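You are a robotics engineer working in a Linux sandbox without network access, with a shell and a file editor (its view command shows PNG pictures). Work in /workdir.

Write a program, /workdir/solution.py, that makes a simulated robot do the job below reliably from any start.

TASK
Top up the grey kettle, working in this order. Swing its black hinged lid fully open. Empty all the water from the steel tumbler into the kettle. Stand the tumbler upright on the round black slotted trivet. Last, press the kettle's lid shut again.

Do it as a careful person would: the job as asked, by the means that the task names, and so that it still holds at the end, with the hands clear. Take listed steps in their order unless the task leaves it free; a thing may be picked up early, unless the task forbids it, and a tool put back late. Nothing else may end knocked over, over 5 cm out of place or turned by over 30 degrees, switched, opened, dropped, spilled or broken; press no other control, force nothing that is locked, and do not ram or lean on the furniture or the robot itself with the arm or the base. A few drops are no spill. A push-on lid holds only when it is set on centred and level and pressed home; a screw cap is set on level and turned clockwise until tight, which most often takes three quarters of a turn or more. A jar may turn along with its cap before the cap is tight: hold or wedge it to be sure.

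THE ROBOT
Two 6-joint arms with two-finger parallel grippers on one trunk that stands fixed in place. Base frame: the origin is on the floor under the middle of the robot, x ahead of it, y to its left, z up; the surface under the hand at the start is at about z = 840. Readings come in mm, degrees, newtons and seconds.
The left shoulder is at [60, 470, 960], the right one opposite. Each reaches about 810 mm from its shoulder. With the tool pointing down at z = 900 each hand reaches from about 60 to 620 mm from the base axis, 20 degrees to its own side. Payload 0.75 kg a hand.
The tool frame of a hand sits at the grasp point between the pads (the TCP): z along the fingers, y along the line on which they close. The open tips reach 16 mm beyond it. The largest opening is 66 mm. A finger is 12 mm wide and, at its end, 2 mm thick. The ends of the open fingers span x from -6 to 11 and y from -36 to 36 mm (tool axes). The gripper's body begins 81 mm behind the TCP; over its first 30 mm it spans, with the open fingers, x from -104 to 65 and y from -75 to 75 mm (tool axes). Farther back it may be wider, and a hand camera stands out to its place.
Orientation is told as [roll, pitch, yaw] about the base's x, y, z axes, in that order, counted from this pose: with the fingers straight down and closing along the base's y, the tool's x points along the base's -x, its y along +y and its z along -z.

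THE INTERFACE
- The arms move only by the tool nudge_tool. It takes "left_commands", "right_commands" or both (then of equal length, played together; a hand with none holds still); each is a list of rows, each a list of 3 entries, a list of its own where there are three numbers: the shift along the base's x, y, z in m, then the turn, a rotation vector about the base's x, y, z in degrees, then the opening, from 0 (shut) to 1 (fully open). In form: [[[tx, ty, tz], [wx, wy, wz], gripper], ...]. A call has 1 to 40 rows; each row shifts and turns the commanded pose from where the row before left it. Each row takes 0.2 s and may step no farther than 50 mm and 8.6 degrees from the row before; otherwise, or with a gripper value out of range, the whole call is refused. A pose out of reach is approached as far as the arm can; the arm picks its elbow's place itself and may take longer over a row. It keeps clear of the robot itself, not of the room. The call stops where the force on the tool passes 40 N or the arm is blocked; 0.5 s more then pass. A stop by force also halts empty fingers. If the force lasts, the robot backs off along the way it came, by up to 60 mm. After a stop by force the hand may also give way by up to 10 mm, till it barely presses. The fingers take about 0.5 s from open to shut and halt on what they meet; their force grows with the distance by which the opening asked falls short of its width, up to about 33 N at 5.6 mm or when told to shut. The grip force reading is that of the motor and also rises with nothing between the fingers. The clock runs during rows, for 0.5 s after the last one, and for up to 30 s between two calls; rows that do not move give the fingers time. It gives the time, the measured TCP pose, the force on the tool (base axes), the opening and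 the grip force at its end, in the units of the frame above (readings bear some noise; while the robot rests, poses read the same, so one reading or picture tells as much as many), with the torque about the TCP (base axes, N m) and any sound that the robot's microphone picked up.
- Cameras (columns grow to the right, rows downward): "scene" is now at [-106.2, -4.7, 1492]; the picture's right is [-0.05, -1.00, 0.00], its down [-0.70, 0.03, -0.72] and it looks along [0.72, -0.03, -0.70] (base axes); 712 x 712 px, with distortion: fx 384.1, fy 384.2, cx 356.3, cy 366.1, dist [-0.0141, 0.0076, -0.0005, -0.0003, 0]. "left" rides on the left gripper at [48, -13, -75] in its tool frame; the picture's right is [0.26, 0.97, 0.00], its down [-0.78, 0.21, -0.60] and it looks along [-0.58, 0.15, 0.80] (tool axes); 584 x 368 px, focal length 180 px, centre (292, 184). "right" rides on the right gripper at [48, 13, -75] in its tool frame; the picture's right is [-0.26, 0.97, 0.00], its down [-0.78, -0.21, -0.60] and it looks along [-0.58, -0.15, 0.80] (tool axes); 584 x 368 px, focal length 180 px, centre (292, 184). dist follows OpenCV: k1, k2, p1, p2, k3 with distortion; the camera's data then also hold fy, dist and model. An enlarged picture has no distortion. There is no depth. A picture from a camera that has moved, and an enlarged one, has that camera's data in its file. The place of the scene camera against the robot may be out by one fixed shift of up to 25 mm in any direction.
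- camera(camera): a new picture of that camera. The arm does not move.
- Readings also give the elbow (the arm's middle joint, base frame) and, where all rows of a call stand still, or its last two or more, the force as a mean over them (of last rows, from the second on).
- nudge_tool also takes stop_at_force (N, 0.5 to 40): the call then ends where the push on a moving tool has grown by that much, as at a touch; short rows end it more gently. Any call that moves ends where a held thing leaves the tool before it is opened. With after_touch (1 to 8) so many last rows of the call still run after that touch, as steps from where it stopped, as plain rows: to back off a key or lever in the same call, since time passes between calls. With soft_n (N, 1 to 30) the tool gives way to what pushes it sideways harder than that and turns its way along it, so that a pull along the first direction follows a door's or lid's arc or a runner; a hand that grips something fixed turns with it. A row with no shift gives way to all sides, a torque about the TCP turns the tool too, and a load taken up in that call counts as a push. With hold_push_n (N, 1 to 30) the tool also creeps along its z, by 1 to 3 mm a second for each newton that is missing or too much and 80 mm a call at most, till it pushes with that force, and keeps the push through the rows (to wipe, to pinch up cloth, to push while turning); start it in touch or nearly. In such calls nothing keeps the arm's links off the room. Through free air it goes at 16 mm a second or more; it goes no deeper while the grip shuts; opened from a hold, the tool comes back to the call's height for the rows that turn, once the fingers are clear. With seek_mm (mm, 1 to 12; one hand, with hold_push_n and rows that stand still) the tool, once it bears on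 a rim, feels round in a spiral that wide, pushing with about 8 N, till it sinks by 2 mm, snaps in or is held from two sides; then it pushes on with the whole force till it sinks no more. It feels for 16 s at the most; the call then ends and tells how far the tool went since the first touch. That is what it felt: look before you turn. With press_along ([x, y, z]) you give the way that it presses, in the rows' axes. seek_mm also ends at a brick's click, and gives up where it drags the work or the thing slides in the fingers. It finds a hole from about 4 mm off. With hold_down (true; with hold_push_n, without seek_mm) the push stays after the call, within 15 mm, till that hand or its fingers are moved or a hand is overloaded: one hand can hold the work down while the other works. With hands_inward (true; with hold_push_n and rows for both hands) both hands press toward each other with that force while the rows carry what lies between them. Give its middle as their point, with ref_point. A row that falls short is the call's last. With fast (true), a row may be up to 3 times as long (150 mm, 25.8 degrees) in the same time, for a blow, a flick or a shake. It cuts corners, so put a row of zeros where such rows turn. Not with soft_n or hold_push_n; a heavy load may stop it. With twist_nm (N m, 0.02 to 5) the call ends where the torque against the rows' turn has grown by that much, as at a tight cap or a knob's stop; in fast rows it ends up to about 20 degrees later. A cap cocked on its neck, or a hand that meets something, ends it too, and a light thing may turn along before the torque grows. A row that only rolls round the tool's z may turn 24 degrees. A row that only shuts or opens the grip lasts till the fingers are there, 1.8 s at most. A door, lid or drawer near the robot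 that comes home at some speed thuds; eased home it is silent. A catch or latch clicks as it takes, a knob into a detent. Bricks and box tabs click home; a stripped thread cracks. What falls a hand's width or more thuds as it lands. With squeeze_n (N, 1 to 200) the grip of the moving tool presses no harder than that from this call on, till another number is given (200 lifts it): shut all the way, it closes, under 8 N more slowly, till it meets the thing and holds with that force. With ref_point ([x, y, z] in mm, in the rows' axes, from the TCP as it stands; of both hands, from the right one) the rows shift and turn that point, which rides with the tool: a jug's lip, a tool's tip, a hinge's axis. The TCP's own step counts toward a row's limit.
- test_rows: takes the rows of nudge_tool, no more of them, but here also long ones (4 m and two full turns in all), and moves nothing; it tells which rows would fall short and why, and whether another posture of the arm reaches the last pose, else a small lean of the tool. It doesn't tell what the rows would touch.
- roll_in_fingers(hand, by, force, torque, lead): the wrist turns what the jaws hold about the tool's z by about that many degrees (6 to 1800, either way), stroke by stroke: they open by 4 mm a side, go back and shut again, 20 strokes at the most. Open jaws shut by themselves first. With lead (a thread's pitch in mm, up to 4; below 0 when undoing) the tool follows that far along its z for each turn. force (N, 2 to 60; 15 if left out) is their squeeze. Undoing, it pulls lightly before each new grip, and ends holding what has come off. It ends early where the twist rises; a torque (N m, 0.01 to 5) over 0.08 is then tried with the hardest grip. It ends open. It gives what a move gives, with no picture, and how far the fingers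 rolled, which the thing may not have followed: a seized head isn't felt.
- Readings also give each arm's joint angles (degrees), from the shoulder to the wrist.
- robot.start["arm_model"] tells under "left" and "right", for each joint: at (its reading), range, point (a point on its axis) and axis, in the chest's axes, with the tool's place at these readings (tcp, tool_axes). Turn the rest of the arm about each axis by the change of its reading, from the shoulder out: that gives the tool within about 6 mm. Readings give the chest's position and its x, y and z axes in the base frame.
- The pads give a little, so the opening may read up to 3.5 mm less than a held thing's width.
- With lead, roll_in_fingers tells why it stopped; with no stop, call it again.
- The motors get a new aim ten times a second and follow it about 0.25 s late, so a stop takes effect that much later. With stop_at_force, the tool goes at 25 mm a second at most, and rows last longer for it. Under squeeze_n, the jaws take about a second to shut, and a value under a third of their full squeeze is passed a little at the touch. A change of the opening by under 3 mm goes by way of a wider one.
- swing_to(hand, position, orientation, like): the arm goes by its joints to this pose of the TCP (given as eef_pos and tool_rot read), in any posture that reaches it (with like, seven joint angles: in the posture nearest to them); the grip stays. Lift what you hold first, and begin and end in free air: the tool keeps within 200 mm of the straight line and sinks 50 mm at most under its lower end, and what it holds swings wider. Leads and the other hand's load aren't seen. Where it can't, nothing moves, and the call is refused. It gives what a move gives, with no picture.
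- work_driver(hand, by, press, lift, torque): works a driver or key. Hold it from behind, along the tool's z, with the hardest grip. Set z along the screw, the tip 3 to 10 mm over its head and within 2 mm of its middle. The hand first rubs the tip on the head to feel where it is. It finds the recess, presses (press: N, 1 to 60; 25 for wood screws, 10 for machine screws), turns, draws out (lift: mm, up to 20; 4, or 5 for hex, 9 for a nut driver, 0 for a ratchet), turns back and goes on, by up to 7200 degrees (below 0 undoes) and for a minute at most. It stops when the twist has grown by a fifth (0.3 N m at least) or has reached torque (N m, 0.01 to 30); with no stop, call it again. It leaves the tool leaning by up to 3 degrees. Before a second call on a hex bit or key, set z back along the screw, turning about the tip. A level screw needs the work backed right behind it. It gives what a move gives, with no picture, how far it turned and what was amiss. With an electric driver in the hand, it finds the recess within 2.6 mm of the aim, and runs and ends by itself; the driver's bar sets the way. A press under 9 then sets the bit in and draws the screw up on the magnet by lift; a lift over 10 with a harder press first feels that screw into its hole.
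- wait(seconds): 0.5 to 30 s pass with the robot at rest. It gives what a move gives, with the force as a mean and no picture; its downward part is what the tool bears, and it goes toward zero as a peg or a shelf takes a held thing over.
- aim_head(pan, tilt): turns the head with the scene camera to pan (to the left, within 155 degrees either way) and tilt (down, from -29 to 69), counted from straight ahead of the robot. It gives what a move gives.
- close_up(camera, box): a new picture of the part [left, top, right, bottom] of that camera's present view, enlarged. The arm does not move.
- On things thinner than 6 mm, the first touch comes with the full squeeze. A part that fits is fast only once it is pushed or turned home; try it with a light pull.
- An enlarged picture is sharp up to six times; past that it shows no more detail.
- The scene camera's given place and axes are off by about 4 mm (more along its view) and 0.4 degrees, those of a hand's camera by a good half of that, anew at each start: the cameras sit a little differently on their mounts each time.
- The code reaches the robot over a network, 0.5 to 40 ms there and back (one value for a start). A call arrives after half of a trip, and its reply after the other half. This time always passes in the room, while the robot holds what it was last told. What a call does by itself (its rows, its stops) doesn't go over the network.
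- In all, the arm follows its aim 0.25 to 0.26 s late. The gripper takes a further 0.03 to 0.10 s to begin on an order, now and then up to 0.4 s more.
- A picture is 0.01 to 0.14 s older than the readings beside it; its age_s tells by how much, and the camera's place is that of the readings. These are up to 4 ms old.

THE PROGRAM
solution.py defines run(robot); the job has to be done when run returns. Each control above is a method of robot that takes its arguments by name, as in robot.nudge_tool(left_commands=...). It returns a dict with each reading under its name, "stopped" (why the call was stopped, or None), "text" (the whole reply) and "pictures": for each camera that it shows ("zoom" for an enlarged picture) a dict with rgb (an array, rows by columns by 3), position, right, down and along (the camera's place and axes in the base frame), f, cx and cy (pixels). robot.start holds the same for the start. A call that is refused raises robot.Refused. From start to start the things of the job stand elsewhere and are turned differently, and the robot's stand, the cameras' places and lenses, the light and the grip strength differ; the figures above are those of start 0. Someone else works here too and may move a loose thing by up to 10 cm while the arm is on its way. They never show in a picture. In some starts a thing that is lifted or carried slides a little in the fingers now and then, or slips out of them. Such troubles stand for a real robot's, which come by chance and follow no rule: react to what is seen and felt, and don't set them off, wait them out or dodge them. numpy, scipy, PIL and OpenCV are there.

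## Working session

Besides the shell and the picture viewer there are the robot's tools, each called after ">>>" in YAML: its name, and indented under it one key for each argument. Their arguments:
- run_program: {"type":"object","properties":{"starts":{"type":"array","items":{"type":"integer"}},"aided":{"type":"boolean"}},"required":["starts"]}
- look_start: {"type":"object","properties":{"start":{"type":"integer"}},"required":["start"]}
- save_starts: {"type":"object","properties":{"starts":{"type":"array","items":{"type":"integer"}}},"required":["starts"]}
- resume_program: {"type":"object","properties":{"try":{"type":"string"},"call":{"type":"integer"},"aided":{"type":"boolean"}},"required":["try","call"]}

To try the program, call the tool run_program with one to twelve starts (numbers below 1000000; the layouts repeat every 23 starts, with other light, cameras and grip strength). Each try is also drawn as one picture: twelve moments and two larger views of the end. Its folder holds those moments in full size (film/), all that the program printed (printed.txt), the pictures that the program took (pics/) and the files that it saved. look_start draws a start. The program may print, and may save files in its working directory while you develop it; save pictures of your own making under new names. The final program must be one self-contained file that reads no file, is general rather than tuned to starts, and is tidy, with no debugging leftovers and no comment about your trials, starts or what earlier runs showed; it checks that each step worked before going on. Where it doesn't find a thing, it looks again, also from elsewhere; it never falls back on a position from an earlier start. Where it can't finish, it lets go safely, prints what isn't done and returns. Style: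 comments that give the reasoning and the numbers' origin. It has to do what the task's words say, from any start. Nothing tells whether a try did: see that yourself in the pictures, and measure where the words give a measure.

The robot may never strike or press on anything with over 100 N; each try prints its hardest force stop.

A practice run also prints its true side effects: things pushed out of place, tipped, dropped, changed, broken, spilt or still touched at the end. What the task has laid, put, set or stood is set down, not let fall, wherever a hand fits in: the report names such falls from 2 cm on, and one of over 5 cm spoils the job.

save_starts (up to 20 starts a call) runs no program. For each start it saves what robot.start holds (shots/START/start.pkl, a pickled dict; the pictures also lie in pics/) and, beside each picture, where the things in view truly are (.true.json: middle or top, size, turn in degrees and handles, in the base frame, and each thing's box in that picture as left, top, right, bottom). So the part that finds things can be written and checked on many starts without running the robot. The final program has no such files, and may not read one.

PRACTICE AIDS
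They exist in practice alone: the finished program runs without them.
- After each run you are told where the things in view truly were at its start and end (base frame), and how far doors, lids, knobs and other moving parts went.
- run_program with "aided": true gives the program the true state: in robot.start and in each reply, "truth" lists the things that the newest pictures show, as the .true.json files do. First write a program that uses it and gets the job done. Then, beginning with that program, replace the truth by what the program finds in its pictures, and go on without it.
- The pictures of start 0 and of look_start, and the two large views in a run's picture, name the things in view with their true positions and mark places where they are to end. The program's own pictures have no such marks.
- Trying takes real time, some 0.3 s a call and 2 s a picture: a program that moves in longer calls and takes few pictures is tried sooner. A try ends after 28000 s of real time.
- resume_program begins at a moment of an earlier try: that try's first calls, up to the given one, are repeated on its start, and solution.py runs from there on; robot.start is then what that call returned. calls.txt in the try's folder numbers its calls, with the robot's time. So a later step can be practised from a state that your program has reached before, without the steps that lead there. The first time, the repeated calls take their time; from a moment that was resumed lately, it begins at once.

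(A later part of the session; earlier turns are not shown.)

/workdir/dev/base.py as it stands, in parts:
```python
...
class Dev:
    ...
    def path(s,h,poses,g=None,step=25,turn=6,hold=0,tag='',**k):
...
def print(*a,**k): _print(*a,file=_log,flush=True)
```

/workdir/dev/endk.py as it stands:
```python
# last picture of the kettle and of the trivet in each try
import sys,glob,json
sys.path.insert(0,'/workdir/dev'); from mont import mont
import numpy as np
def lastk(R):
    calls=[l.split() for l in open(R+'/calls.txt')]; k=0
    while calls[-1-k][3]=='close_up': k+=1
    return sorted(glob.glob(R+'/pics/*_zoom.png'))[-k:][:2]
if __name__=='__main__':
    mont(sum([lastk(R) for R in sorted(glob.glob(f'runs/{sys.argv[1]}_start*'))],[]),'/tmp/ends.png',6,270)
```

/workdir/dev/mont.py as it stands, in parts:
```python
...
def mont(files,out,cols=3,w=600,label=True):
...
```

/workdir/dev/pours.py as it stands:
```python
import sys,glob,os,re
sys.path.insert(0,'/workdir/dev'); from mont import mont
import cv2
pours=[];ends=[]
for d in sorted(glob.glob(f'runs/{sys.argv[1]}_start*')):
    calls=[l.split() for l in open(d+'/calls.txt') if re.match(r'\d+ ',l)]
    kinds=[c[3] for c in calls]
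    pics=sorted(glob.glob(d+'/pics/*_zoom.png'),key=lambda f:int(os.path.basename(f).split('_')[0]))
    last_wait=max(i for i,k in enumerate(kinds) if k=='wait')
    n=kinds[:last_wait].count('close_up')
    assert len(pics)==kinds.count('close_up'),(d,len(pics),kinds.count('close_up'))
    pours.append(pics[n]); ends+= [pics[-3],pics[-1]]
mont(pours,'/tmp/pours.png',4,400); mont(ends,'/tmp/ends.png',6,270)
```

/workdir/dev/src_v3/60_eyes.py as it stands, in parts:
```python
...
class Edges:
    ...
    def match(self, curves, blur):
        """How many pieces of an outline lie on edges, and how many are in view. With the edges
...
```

View /tmp/pours.png

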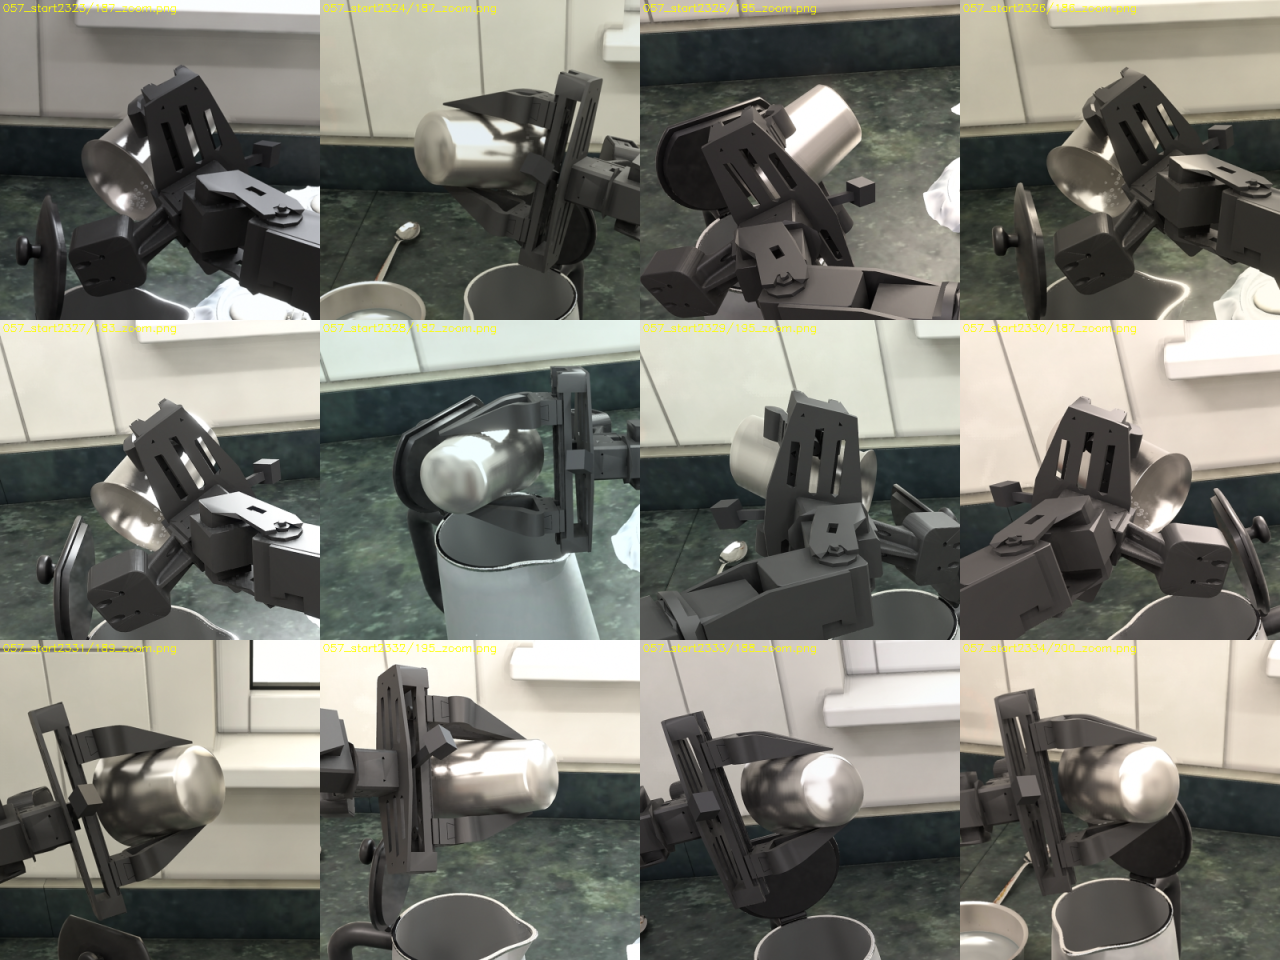

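View /tmp/wet.png

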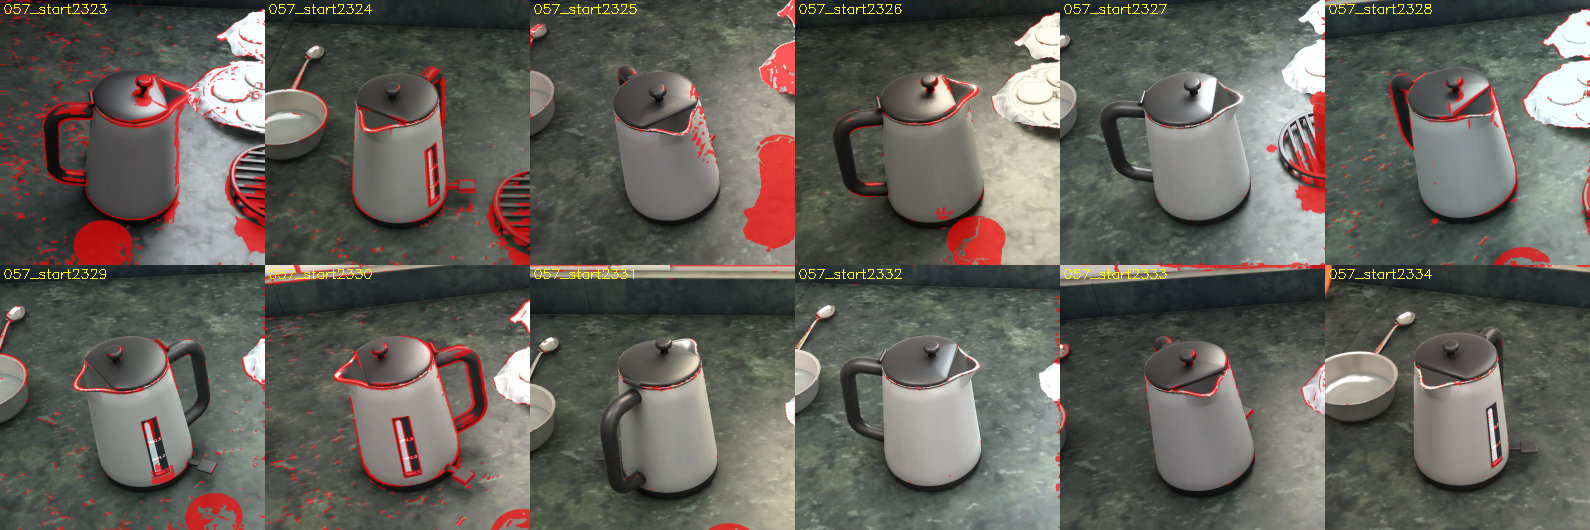

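```bash
cd /workdir; python3 - <<'EOF'
import sys,glob,re,os
sys.path.insert(0,'dev'); from mont import mont
from endk import lastk
d='runs/057_start2329'
calls=[l.split() for l in open(d+'/calls.txt') if re.match(r'\d+ ',l)]
print(' '.join(f'{c[0]}:{c[3][:2]}' for c in calls[124:160]))
pics=sorted(glob.glob(d+'/pics/*_zoom.png')); z=[int(c[0]) for c in calls if c[3]=='close_up']
sel=[(n,p) for n,p in zip(z,pics) if 126<n<156]; print([(n,p[-12:-9]) for n,p in sel])
mont([lastk('runs/057_start2325')[0]]+[p for n,p in sel][:11],'/tmp/r.png',6,265)
EOF
```

```text
125:sw 126:sw 127:sw 128:cl 129:cl 130:cl 131:nu 132:sw 133:sw 134:sw 135:sw 136:cl 137:nu 138:nu 139:nu 140:nu 141:nu 142:cl 143:ca 144:nu 145:nu 146:nu 147:nu 148:nu 149:nu 150:cl 151:ca 152:cl 153:nu 154:cl 155:ca 156:cl 157:nu 158:cl 159:ca 160:cl
[(128, '153'), (129, '154'), (130, '155'), (136, '162'), (142, '169'), (150, '178'), (152, '180'), (154, '183')]
```

View /tmp/r.png

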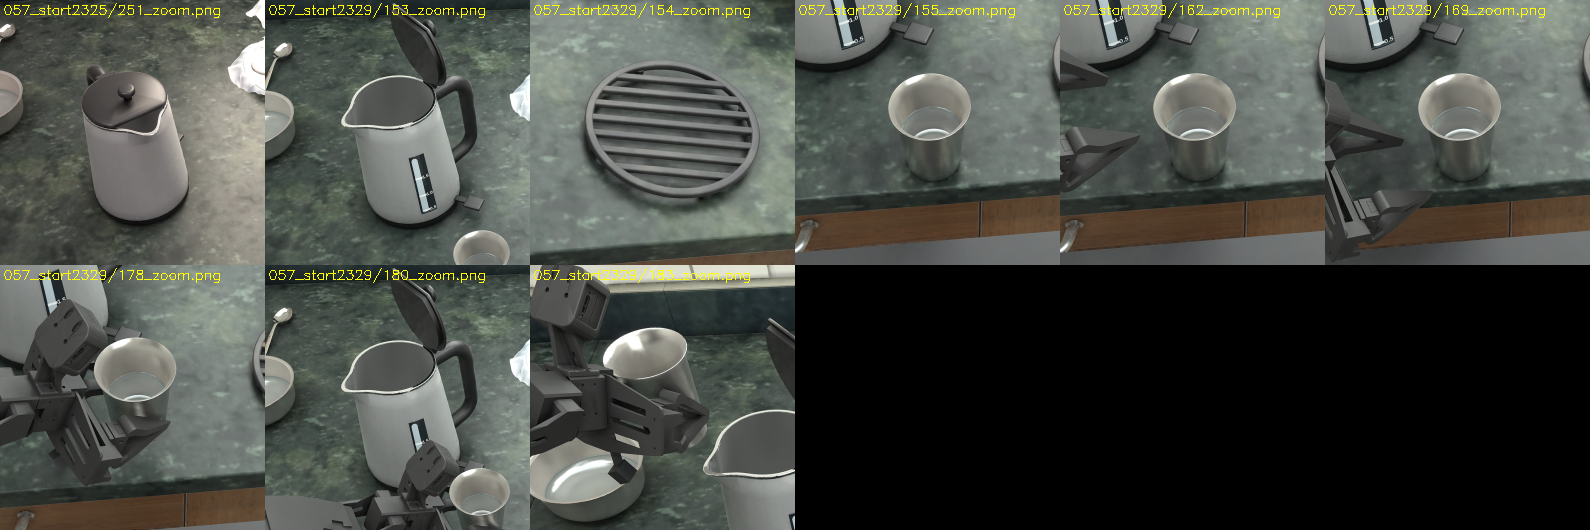

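```bash
cd /workdir; python3 - <<'EOF'
import sys,glob,re,os
sys.path.insert(0,'dev'); from mont import mont
d='runs/057_start2329'
calls=[l.split() for l in open(d+'/calls.txt') if re.match(r'\d+ ',l)]
print(' '.join(f'{c[0]}:{c[3][:2]}' for c in calls[168:215]))
pics=sorted(glob.glob(d+'/pics/*_zoom.png')); z=[int(c[0]) for c in calls if c[3]=='close_up']
sel=[(n,p) for n,p in zip(z,pics) if 186<n<215]; print([(n,p[-12:-9]) for n,p in sel])
mont([p for n,p in sel][:12],'/tmp/r.png',6,250)
EOF
```

```text
169:sw 170:cl 171:ca 172:nu 173:nu 174:nu 175:nu 176:nu 177:nu 178:nu 179:nu 180:nu 181:nu 182:sw 183:sw 184:sw 185:cl 186:cl 187:cl 188:nu 189:sw 190:sw 191:sw 192:sw 193:cl 194:cl 195:cl 196:cl 197:sw 198:sw 199:sw 200:cl 201:cl 202:cl 203:nu 204:sw 205:sw 206:cl 207:nu 208:nu 209:nu 210:nu 211:cl 212:ca 213:nu 214:nu 215:nu
[(187, '220'), (193, '226'), (194, '227'), (195, '228'), (196, '229'), (200, '234'), (201, '235'), (202, '236'), (206, '240'), (211, '246')]
```

View /tmp/r.png

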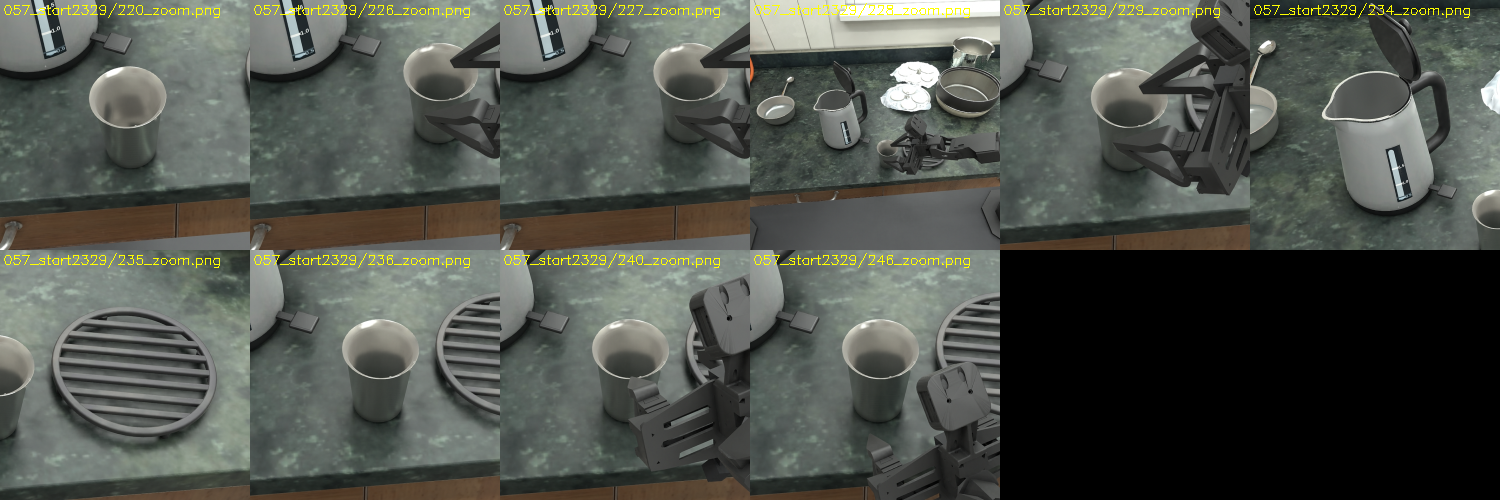

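>>> run_program:
  starts: [2335,2336,2337,2338,2339,2340,2341,2342,2343,2344,2345]

```text
start 2335: the program ran to its end; ended at 310 s after 219 calls; force stops 0; side effects: none; picture: runs/058_start2335/film.png
truly, at the start (base frame, mm): kettle lid middle [541.0, 105.0, 1039.0], turned to -0.0 degrees (shut 0.0, open 82.0); steel tumbler middle [323.0, 121.0, 888.0], turned -37.0 degrees; kettle middle [541.0, 133.0, 938.0], turned 91.0 degrees; trivet top [438.0, -115.0, 858.0], turned -104.0 degrees; water bowl middle [620.0, 500.0, 872.0], turned -90.0 degrees
truly, at the end (base frame, mm): kettle lid middle [541.0, 105.0, 1039.0], turned to -0.0 degrees (shut 0.0, open 82.0); steel tumbler middle [439.0, -118.0, 906.0], turned -74.0 degrees; kettle middle [541.0, 133.0, 938.0], turned 91.0 degrees; trivet top [438.0, -115.0, 858.0], turned -104.0 degrees; water bowl middle [620.0, 500.0, 872.0], turned -90.0 degrees
truly, parts that move: kettle lid turns from 0 (shut) to 82 (open) degrees: -0 at the start, -0 to 82 on the way, -0 at the end; top drawer slides from 0 (shut) to 465 (open) mm: 0 at the start, 0 to 0 on the way, 0 at the end; kettle switch turns from 0 (shut) to 14 (open) degrees: -0 at the start, -0 to -0 on the way, -0 at the end; second drawer slides from 0 (shut) to 465 (open) mm: 0 at the start, 0 to 0 on the way, 0 at the end
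Done.

start 2336: the program ran to its end; ended at 321 s after 250 calls; force stops 0; side effects: none; picture: runs/058_start2336/film.png
truly, at the start (base frame, mm): kettle lid middle [633.0, 183.0, 1039.0], turned to -0.0 degrees (shut 0.0, open 82.0); steel tumbler middle [436.0, 110.0, 888.0], turned 45.0 degrees; kettle middle [656.0, 199.0, 938.0], turned 37.0 degrees; trivet top [378.0, -134.0, 858.0], turned 113.0 degrees; water bowl middle [620.0, 500.0, 872.0], turned -90.0 degrees
truly, at the end (base frame, mm): kettle lid middle [636.0, 183.0, 1039.0], turned to -0.0 degrees (shut 0.0, open 82.0); steel tumbler middle [376.0, -132.0, 906.0], turned 26.0 degrees; kettle middle [659.0, 199.0, 938.0], turned 35.0 degrees; trivet top [378.0, -134.0, 858.0], turned 113.0 degrees; water bowl middle [620.0, 500.0, 872.0], turned -90.0 degrees
truly, parts that move: kettle lid turns from 0 (shut) to 82 (open) degrees: -0 at the start, -0 to 81.8 on the way, -0 at the end; top drawer slides from 0 (shut) to 465 (open) mm: 0 at the start, 0 to 0 on the way, 0 at the end; kettle switch turns from 0 (shut) to 14 (open) degrees: -0 at the start, -0 to -0 on the way, 0 at the end; second drawer slides from 0 (shut) to 465 (open) mm: 0 at the start, 0 to 0 on the way, 0 at the end; gas cock turns from 0 (shut) to 90 (open) degrees: -0 at the start, -0 to -0 on the way, -0 at the end
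Done.

start 2337: the program ran to its end; ended at 309 s after 220 calls; force stops 0; side effects: none; picture: runs/058_start2337/film.png
truly, at the start (base frame, mm): kettle lid middle [617.0, 210.0, 1039.0], turned to -0.0 degrees (shut 0.0, open 82.0); steel tumbler middle [347.0, 83.0, 888.0], turned 30.0 degrees; kettle middle [602.0, 233.0, 938.0], turned 123.0 degrees; trivet top [352.0, -138.0, 858.0], turned 99.0 degrees; water bowl middle [620.0, 500.0, 872.0], turned -90.0 degrees
truly, at the end (base frame, mm): kettle lid middle [616.0, 209.0, 1039.0], turned to -0.0 degrees (shut 0.0, open 82.0); steel tumbler middle [353.0, -140.0, 906.0], turned 20.0 degrees; kettle middle [602.0, 233.0, 938.0], turned 123.0 degrees; trivet top [352.0, -138.0, 858.0], turned 99.0 degrees; water bowl middle [620.0, 500.0, 872.0], turned -90.0 degrees
truly, parts that move: kettle lid turns from 0 (shut) to 82 (open) degrees: -0 at the start, -0 to 82 on the way, -0 at the end; kettle switch turns from 0 (shut) to 14 (open) degrees: -0 at the start, -0 to -0 on the way, 0 at the end; top drawer slides from 0 (shut) to 465 (open) mm: 0 at the start, 0 to 0 on the way, 0 at the end; second drawer slides from 0 (shut) to 465 (open) mm: 0 at the start, 0 to 0 on the way, 0 at the end
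Done.

start 2338: the program ran to its end; ended at 313 s after 229 calls; force stops 0; side effects: none; picture: runs/058_start2338/film.png
truly, at the start (base frame, mm): kettle lid middle [446.0, 59.0, 1039.0], turned to -0.0 degrees (shut 0.0, open 82.0); steel tumbler middle [362.0, -110.0, 888.0], turned -26.0 degrees; kettle middle [449.0, 87.0, 938.0], turned 85.0 degrees; trivet top [399.0, -296.0, 858.0], turned 83.0 degrees; trivet middle [399.0, -296.0, 849.0], turned 83.0 degrees; small steel bowl middle [580.0, 600.0, 858.0], turned -90.0 degrees; water bowl middle [620.0, 350.0, 872.0], turned -90.0 degrees
truly, at the end (base frame, mm): kettle lid middle [446.0, 60.0, 1039.0], turned to -0.0 degrees (shut 0.0, open 82.0); steel tumbler middle [400.0, -295.0, 906.0], turned -49.0 degrees; kettle middle [449.0, 87.0, 938.0], turned 85.0 degrees; trivet top [399.0, -296.0, 858.0], turned 83.0 degrees; trivet middle [399.0, -296.0, 849.0], turned 83.0 degrees; small steel bowl middle [580.0, 600.0, 858.0], turned -90.0 degrees; water bowl middle [620.0, 350.0, 872.0], turned -90.0 degrees
truly, parts that move: kettle lid turns from 0 (shut) to 82 (open) degrees: -0 at the start, -0 to 82 on the way, -0 at the end; top drawer slides from 0 (shut) to 465 (open) mm: 0 at the start, 0 to 0 on the way, 0 at the end; kettle switch turns from 0 (shut) to 14 (open) degrees: -0 at the start, -0 to -0 on the way, 0 at the end; right burner knob turns from 0 (shut) to 170 (open) degrees: 0 at the start, 0 to 0 on the way, 0 at the end; gas cock turns from 0 (shut) to 90 (open) degrees: -0 at the start, -0 to -0 on the way, -0 at the end; second drawer slides from 0 (shut) to 465 (open) mm: 0 at the start, 0 to 0 on the way, 0 at the end
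Done.

start 2339: the program ran to its end; ended at 304 s after 224 calls; force stops 0; side effects: none; picture: runs/058_start2339/film.png
truly, at the start (base frame, mm): kettle lid middle [395.0, 38.0, 1039.0], turned to -0.0 degrees (shut 0.0, open 82.0); steel tumbler middle [283.0, -161.0, 888.0], turned 150.0 degrees; kettle middle [390.0, 66.0, 938.0], turned 101.0 degrees; trivet top [340.0, -361.0, 858.0], turned -103.0 degrees; trivet middle [340.0, -361.0, 849.0], turned -103.0 degrees; small steel bowl middle [580.0, 550.0, 858.0], turned -90.0 degrees
truly, at the end (base frame, mm): kettle lid middle [395.0, 38.0, 1039.0], turned to -0.0 degrees (shut 0.0, open 82.0); steel tumbler middle [343.0, -362.0, 906.0], turned -160.0 degrees; kettle middle [390.0, 66.0, 938.0], turned 101.0 degrees; trivet top [340.0, -361.0, 858.0], turned -103.0 degrees; trivet middle [340.0, -361.0, 849.0], turned -103.0 degrees; small steel bowl middle [580.0, 550.0, 858.0], turned -90.0 degrees
truly, parts that move: kettle lid turns from 0 (shut) to 82 (open) degrees: -0 at the start, -0 to 82 on the way, -0 at the end; kettle switch turns from 0 (shut) to 14 (open) degrees: -0 at the start, -0 to -0 on the way, 0 at the end; top drawer slides from 0 (shut) to 465 (open) mm: 0 at the start, 0 to 0 on the way, 0 at the end; gas cock turns from 0 (shut) to 90 (open) degrees: -0 at the start, -0 to -0 on the way, -0 at the end; right burner knob turns from 0 (shut) to 170 (open) degrees: 0 at the start, 0 to 0 on the way, 0 at the end; second drawer slides from 0 (shut) to 465 (open) mm: 0 at the start, 0 to 0 on the way, 0 at the end
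Done.

start 2340: the program ran to its end; ended at 308 s after 221 calls; force stops 0; side effects: none; picture: runs/058_start2340/film.png
truly, at the start (base frame, mm): kettle lid middle [357.0, 87.0, 1039.0], turned to -0.0 degrees (shut 0.0, open 82.0); steel tumbler middle [282.0, -185.0, 888.0], turned -103.0 degrees; kettle middle [380.0, 102.0, 938.0], turned 34.0 degrees; trivet top [460.0, -180.0, 858.0], turned -90.0 degrees; water bowl middle [620.0, 400.0, 872.0], turned -90.0 degrees; trivet middle [460.0, -180.0, 849.0], turned -90.0 degrees
truly, at the end (base frame, mm): kettle lid middle [357.0, 87.0, 1039.0], turned to -0.0 degrees (shut 0.0, open 82.0); steel tumbler middle [462.0, -180.0, 906.0], turned -84.0 degrees; kettle middle [381.0, 102.0, 938.0], turned 34.0 degrees; trivet top [460.0, -180.0, 858.0], turned -90.0 degrees; water bowl middle [620.0, 400.0, 872.0], turned -90.0 degrees; small steel bowl middle [580.0, 650.0, 858.0], turned -90.0 degrees
truly, parts that move: kettle lid turns from 0 (shut) to 82 (open) degrees: -0 at the start, -0 to 82 on the way, -0 at the end; kettle switch turns from 0 (shut) to 14 (open) degrees: -0 at the start, -0 to -0 on the way, 0 at the end; top drawer slides from 0 (shut) to 465 (open) mm: 0 at the start, 0 to 0 on the way, 0 at the end; right burner knob turns from 0 (shut) to 170 (open) degrees: 0 at the start, 0 to 0 on the way, 0 at the end; gas cock turns from 0 (shut) to 90 (open) degrees: -0 at the start, -0 to -0 on the way, -0 at the end; left steelware cupboard door turns from 0 (shut) to 108 (open) degrees: 0 at the start, 0 to 0 on the way, 0 at the end
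Done.

start 2341: the program ran to its end; ended at 397 s after 286 calls; force stops 0; side effects: none; picture: runs/058_start2341/film.png
truly, at the start (base frame, mm): kettle lid middle [574.0, 35.0, 1039.0], turned to -0.0 degrees (shut 0.0, open 82.0); steel tumbler middle [287.0, -67.0, 888.0], turned -156.0 degrees; kettle middle [546.0, 38.0, 938.0], turned 174.0 degrees; trivet top [460.0, -180.0, 858.0], turned -90.0 degrees; water bowl middle [620.0, 400.0, 872.0], turned -90.0 degrees; trivet middle [460.0, -180.0, 849.0], turned -90.0 degrees; small steel bowl middle [580.0, 650.0, 858.0], turned -90.0 degrees
truly, at the end (base frame, mm): kettle lid middle [573.0, 35.0, 1039.0], turned to -0.0 degrees (shut 0.0, open 82.0); steel tumbler middle [461.0, -178.0, 906.0], turned 170.0 degrees; kettle middle [545.0, 39.0, 938.0], turned 174.0 degrees; trivet top [460.0, -180.0, 858.0], turned -90.0 degrees; water bowl middle [620.0, 400.0, 872.0], turned -90.0 degrees; small steel bowl middle [580.0, 650.0, 858.0], turned -90.0 degrees; trivet middle [460.0, -180.0, 849.0], turned -90.0 degrees
truly, parts that move: kettle lid turns from 0 (shut) to 82 (open) degrees: -0 at the start, -0 to 82 on the way, -0 at the end; kettle switch turns from 0 (shut) to 14 (open) degrees: -0 at the start, -0 to -0 on the way, 0 at the end; top drawer slides from 0 (shut) to 465 (open) mm: 0 at the start, 0 to 0 on the way, 0 at the end; gas cock turns from 0 (shut) to 90 (open) degrees: -0 at the start, -0 to -0 on the way, -0 at the end; right burner knob turns from 0 (shut) to 170 (open) degrees: 0 at the start, 0 to 0 on the way, 0 at the end; second drawer slides from 0 (shut) to 465 (open) mm: 0 at the start, 0 to 0 on the way, 0 at the end
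Setback: the tumbler has slid in the fingers
Setback: the tumbler is not where it was
Done.

start 2342: the program ran to its end; ended at 357 s after 266 calls; force stops 0; side effects: none; picture: runs/058_start2342/film.png
truly, at the start (base frame, mm): kettle lid middle [436.0, 74.0, 1039.0], turned to -0.0 degrees (shut 0.0, open 82.0); steel tumbler middle [265.0, -168.0, 888.0], turned -104.0 degrees; kettle middle [449.0, 49.0, 938.0], turned -62.0 degrees; trivet top [365.0, -329.0, 858.0], turned 84.0 degrees; trivet middle [365.0, -329.0, 849.0], turned 84.0 degrees; small steel bowl middle [580.0, 550.0, 858.0], turned -90.0 degrees
truly, at the end (base frame, mm): kettle lid middle [436.0, 75.0, 1039.0], turned to -0.0 degrees (shut 0.0, open 82.0); steel tumbler middle [366.0, -328.0, 906.0], turned -156.0 degrees; kettle middle [448.0, 49.0, 938.0], turned -63.0 degrees; trivet top [365.0, -329.0, 858.0], turned 84.0 degrees; trivet middle [365.0, -329.0, 849.0], turned 84.0 degrees; small steel bowl middle [580.0, 550.0, 858.0], turned -90.0 degrees
truly, parts that move: kettle lid turns from 0 (shut) to 82 (open) degrees: -0 at the start, -0 to 82 on the way, -0 at the end; kettle switch turns from 0 (shut) to 14 (open) degrees: -0 at the start, -0 to -0 on the way, 0 at the end; top drawer slides from 0 (shut) to 465 (open) mm: 0 at the start, 0 to 0 on the way, 0 at the end; right burner knob turns from 0 (shut) to 170 (open) degrees: 0 at the start, 0 to 0 on the way, 0 at the end; gas cock turns from 0 (shut) to 90 (open) degrees: -0 at the start, -0 to -0 on the way, -0 at the end; second drawer slides from 0 (shut) to 465 (open) mm: 0 at the start, 0 to 0 on the way, 0 at the end
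Done.

start 2343: the program ran to its end; ended at 303 s after 220 calls; force stops 0; side effects: none; picture: runs/058_start2343/film.png
truly, at the start (base frame, mm): kettle lid middle [446.0, 91.0, 1039.0], turned to -0.0 degrees (shut 0.0, open 82.0); steel tumbler middle [287.0, -81.0, 888.0], turned -180.0 degrees; kettle middle [470.0, 106.0, 938.0], turned 32.0 degrees; trivet top [420.0, -232.0, 858.0], turned 2.0 degrees; trivet middle [420.0, -232.0, 849.0], turned 2.0 degrees; water bowl middle [620.0, 400.0, 872.0], turned -90.0 degrees
truly, at the end (base frame, mm): kettle lid middle [446.0, 92.0, 1039.0], turned to -0.0 degrees (shut 0.0, open 82.0); steel tumbler middle [420.0, -228.0, 906.0], turned 119.0 degrees; kettle middle [470.0, 106.0, 938.0], turned 32.0 degrees; trivet top [420.0, -232.0, 858.0], turned 2.0 degrees; trivet middle [420.0, -232.0, 849.0], turned 2.0 degrees; water bowl middle [620.0, 400.0, 872.0], turned -90.0 degrees; small steel bowl middle [580.0, 650.0, 858.0], turned -90.0 degrees
truly, parts that move: kettle lid turns from 0 (shut) to 82 (open) degrees: -0 at the start, -0 to 82 on the way, -0 at the end; kettle switch turns from 0 (shut) to 14 (open) degrees: -0 at the start, -0 to -0 on the way, 0 at the end; top drawer slides from 0 (shut) to 465 (open) mm: 0 at the start, 0 to 0 on the way, 0 at the end; right burner knob turns from 0 (shut) to 170 (open) degrees: 0 at the start, 0 to 0 on the way, 0 at the end; gas cock turns from 0 (shut) to 90 (open) degrees: -0 at the start, -0 to -0 on the way, -0 at the end
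Done.

start 2344: the program ran to its end; ended at 305 s after 229 calls; force stops 0; side effects: none; picture: runs/058_start2344/film.png
truly, at the start (base frame, mm): kettle lid middle [508.0, 48.0, 1039.0], turned to -0.0 degrees (shut 0.0, open 82.0); steel tumbler middle [304.0, -95.0, 888.0], turned -32.0 degrees; kettle middle [534.0, 37.0, 938.0], turned -23.0 degrees; trivet top [460.0, -280.0, 858.0], turned -90.0 degrees; trivet middle [460.0, -280.0, 849.0], turned -90.0 degrees; small steel bowl middle [580.0, 550.0, 858.0], turned -90.0 degrees
truly, at the end (base frame, mm): kettle lid middle [508.0, 48.0, 1039.0], turned to -0.0 degrees (shut 0.0, open 82.0); steel tumbler middle [463.0, -278.0, 906.0], turned -63.0 degrees; kettle middle [534.0, 37.0, 938.0], turned -23.0 degrees; trivet top [460.0, -280.0, 858.0], turned -90.0 degrees; trivet middle [460.0, -280.0, 849.0], turned -90.0 degrees; small steel bowl middle [580.0, 550.0, 858.0], turned -90.0 degrees
truly, parts that move: kettle lid turns from 0 (shut) to 82 (open) degrees: -0 at the start, -0 to 82 on the way, -0 at the end; kettle switch turns from 0 (shut) to 14 (open) degrees: -0 at the start, -0 to -0 on the way, 0 at the end; top drawer slides from 0 (shut) to 465 (open) mm: 0 at the start, 0 to 0 on the way, 0 at the end; right burner knob turns from 0 (shut) to 170 (open) degrees: 0 at the start, 0 to 0 on the way, 0 at the end; gas cock turns from 0 (shut) to 90 (open) degrees: -0 at the start, -0 to -0 on the way, -0 at the end; second drawer slides from 0 (shut) to 465 (open) mm: 0 at the start, 0 to 0 on the way, 0 at the end
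Done.

start 2345: the program ran to its end; ended at 305 s after 222 calls; force stops 0; side effects: none; picture: runs/058_start2345/film.png
truly, at the start (base frame, mm): kettle lid middle [533.0, 91.0, 1039.0], turned to -0.0 degrees (shut 0.0, open 82.0); steel tumbler middle [334.0, 7.0, 888.0], turned -91.0 degrees; kettle middle [559.0, 100.0, 938.0], turned 20.0 degrees; trivet top [496.0, -202.0, 858.0], turned 34.0 degrees
truly, at the end (base frame, mm): kettle lid middle [533.0, 91.0, 1039.0], turned to -0.0 degrees (shut 0.0, open 82.0); steel tumbler middle [498.0, -202.0, 906.0], turned -124.0 degrees; kettle middle [559.0, 100.0, 938.0], turned 21.0 degrees; trivet top [496.0, -202.0, 858.0], turned 34.0 degrees
truly, parts that move: kettle lid turns from 0 (shut) to 82 (open) degrees: -0 at the start, -0 to 82 on the way, -0 at the end; kettle switch turns from 0 (shut) to 14 (open) degrees: -0 at the start, -0 to -0 on the way, 0 at the end; top drawer slides from 0 (shut) to 465 (open) mm: 0 at the start, 0 to 0 on the way, 0 at the end; right burner knob turns from 0 (shut) to 170 (open) degrees: 0 at the start, 0 to 0 on the way, 0 at the end; second drawer slides from 0 (shut) to 465 (open) mm: 0 at the start, 0 to 0 on the way, 0 at the end
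Done.
```

```bash
cd /workdir; md5sum solution.py dev/final_v4.py; python3 dev/pours.py 058; python3 dev/wet.py 058 2>&1 | tail -2; python3 - <<'EOF'
import cv2
im=cv2.imread('/tmp/pours.png'); cv2.imwrite('/tmp/pours.png',cv2.resize(im,None,fx=.65,fy=.65,interpolation=cv2.INTER_AREA))
EOF
```

```text
44d1caaaccc7397f34a7071bf77bcf43  solution.py
44d1caaaccc7397f34a7071bf77bcf43  dev/final_v4.py
```

View /tmp/pours.png

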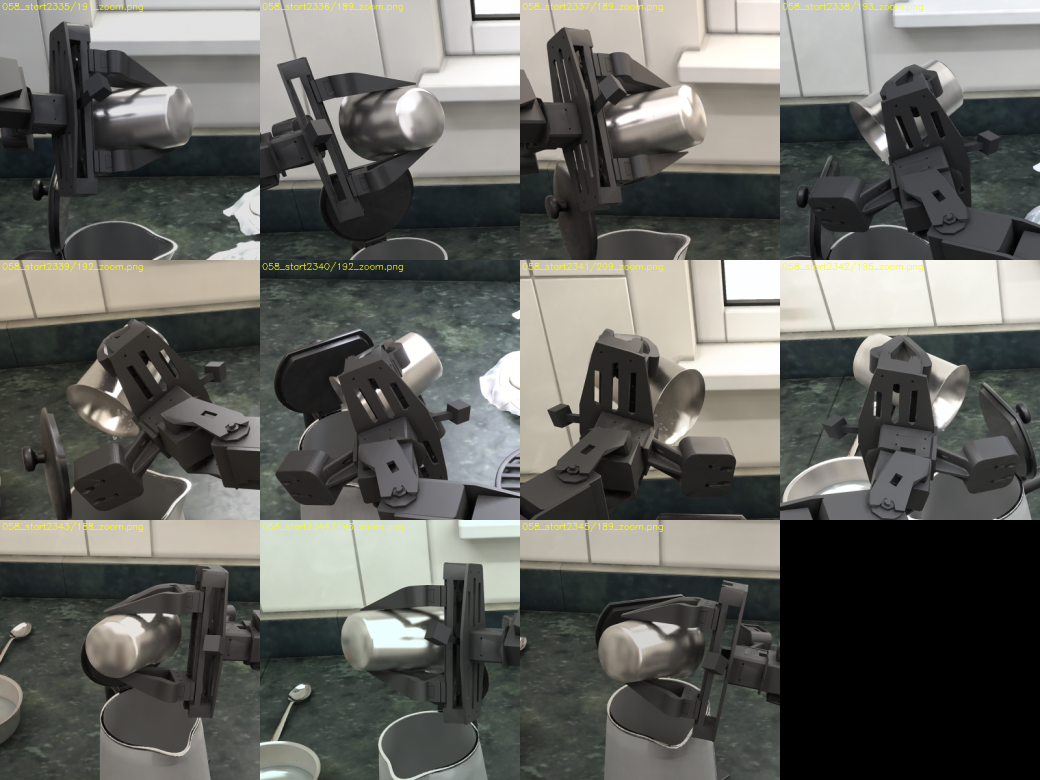

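View /tmp/wet.png

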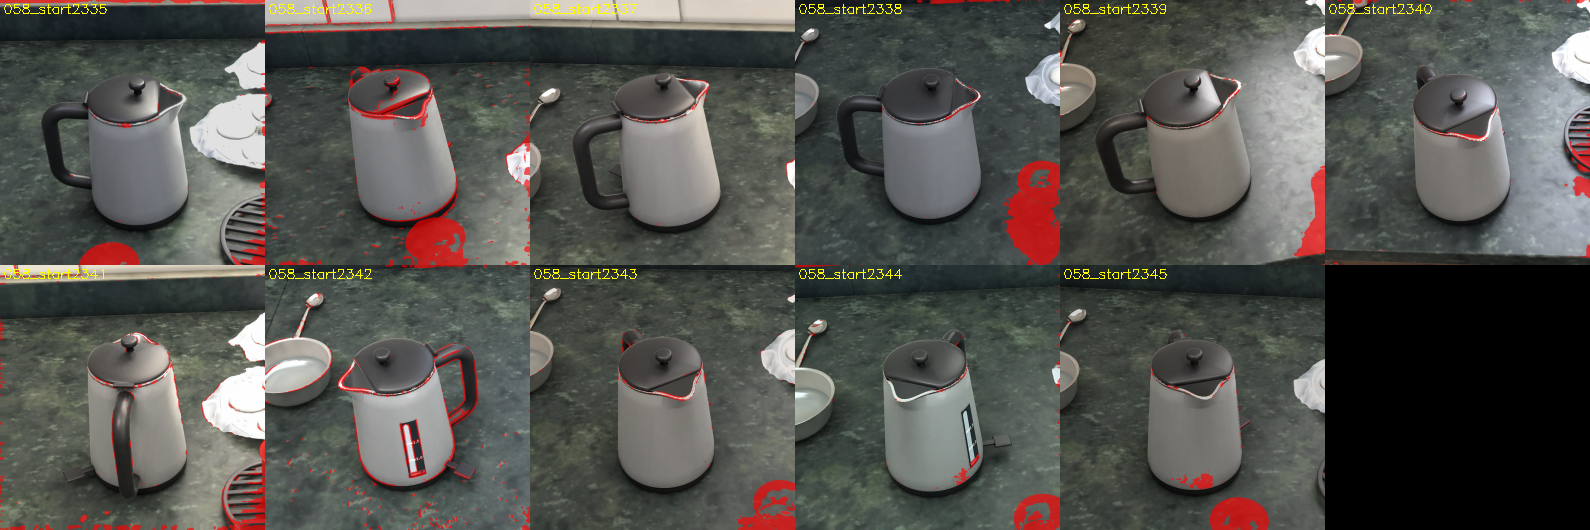

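```bash
cd /workdir; python3 - <<'EOF'
import sys,glob,re,os
sys.path.insert(0,'dev'); from mont import mont
from endk import lastk
d='runs/058_start2341'
calls=[l.split() for l in open(d+'/calls.txt') if re.match(r'\d+ ',l)]
print(' '.join(f'{c[0]}:{c[3][:2]}' for c in calls[140:222]))
pics=sorted(glob.glob(d+'/pics/*_zoom.png')); z=[int(c[0]) for c in calls if c[3]=='close_up']
sel=[(n,p) for n,p in zip(z,pics) if 196<n<220]; print([(n,p[-12:-9]) for n,p in sel])
L=sorted(glob.glob(d+'/pics/*_left.png'))
mont(L[-9:-5]+[p for n,p in sel][:7]+[lastk('runs/058_start2340')[0]],'/tmp/r.png',6,240)
ends=[sorted(glob.glob(r+'/pics/*_zoom.png'))[-1] for r in sorted(glob.glob('runs/05[78]_start*'))]
mont(ends,'/tmp/e.png',8,160,label=False)
EOF
```

```text
141:ca 142:nu 143:nu 144:nu 145:nu 146:nu 147:nu 148:cl 149:ca 150:cl 151:nu 152:nu 153:cl 154:ca 155:cl 156:nu 157:nu 158:cl 159:ca 160:nu 161:cl 162:ca 163:cl 164:cl 165:cl 166:nu 167:cl 168:ca 169:cl 170:nu 171:cl 172:ca 173:cl 174:nu 175:nu 176:nu 177:wa 178:cl 179:ca 180:nu 181:nu 182:cl 183:ca 184:nu 185:nu 186:nu 187:nu 188:nu 189:nu 190:nu 191:nu 192:nu 193:nu 194:sw 195:sw 196:sw 197:cl 198:cl 199:cl 200:nu 201:sw 202:sw 203:sw 204:sw 205:cl 206:cl 207:cl 208:cl 209:sw 210:sw 211:sw 212:cl 213:cl 214:cl 215:nu 216:sw 217:sw 218:sw 219:cl 220:nu 221:nu 222:cl
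[(197, '230'), (198, '231'), (199, '232'), (205, '238'), (206, '239'), (207, '240'), (208, '241'), (212, '246'), (213, '247'), (214, '248'), (219, '253')]
```

View /tmp/r.png

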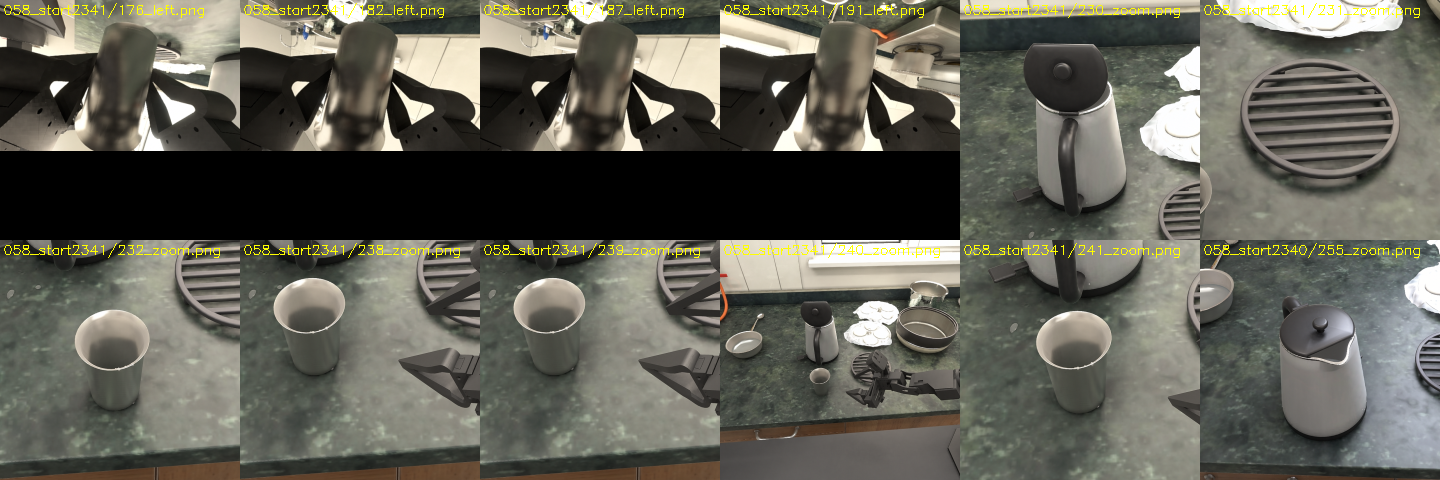

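View /tmp/e.png

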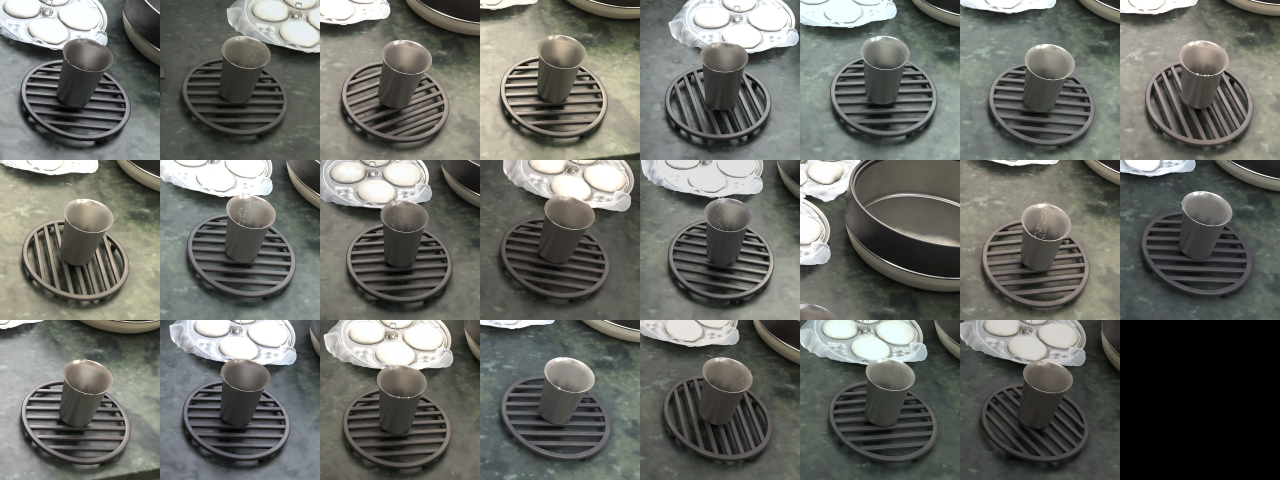

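```bash
cd /workdir && md5sum solution.py dev/final_v4.py && python3 -c "import ast;ast.parse(open('solution.py').read());print('parses')" && wc -l solution.py && grep -nE "open\(|truth|pickle|imwrite|np\.load|np\.save" solution.py; ls runs | tail -30; ls runs/058_start2336
```

```text
44d1caaaccc7397f34a7071bf77bcf43  solution.py
44d1caaaccc7397f34a7071bf77bcf43  dev/final_v4.py
parses
2005 solution.py
051_start2321
051_start2322
052_start2318
053_start2318
054_start500038
055_start2318
056_start2318
057_start2323
057_start2324
057_start2325
057_start2326
057_start2327
057_start2328
057_start2329
057_start2330
057_start2331
057_start2332
057_start2333
057_start2334
058_start2335
058_start2336
058_start2337
058_start2338
058_start2339
058_start2340
058_start2341
058_start2342
058_start2343
058_start2344
058_start2345
calls.txt
film
film.png
pics
printed.txt
solution.py
```

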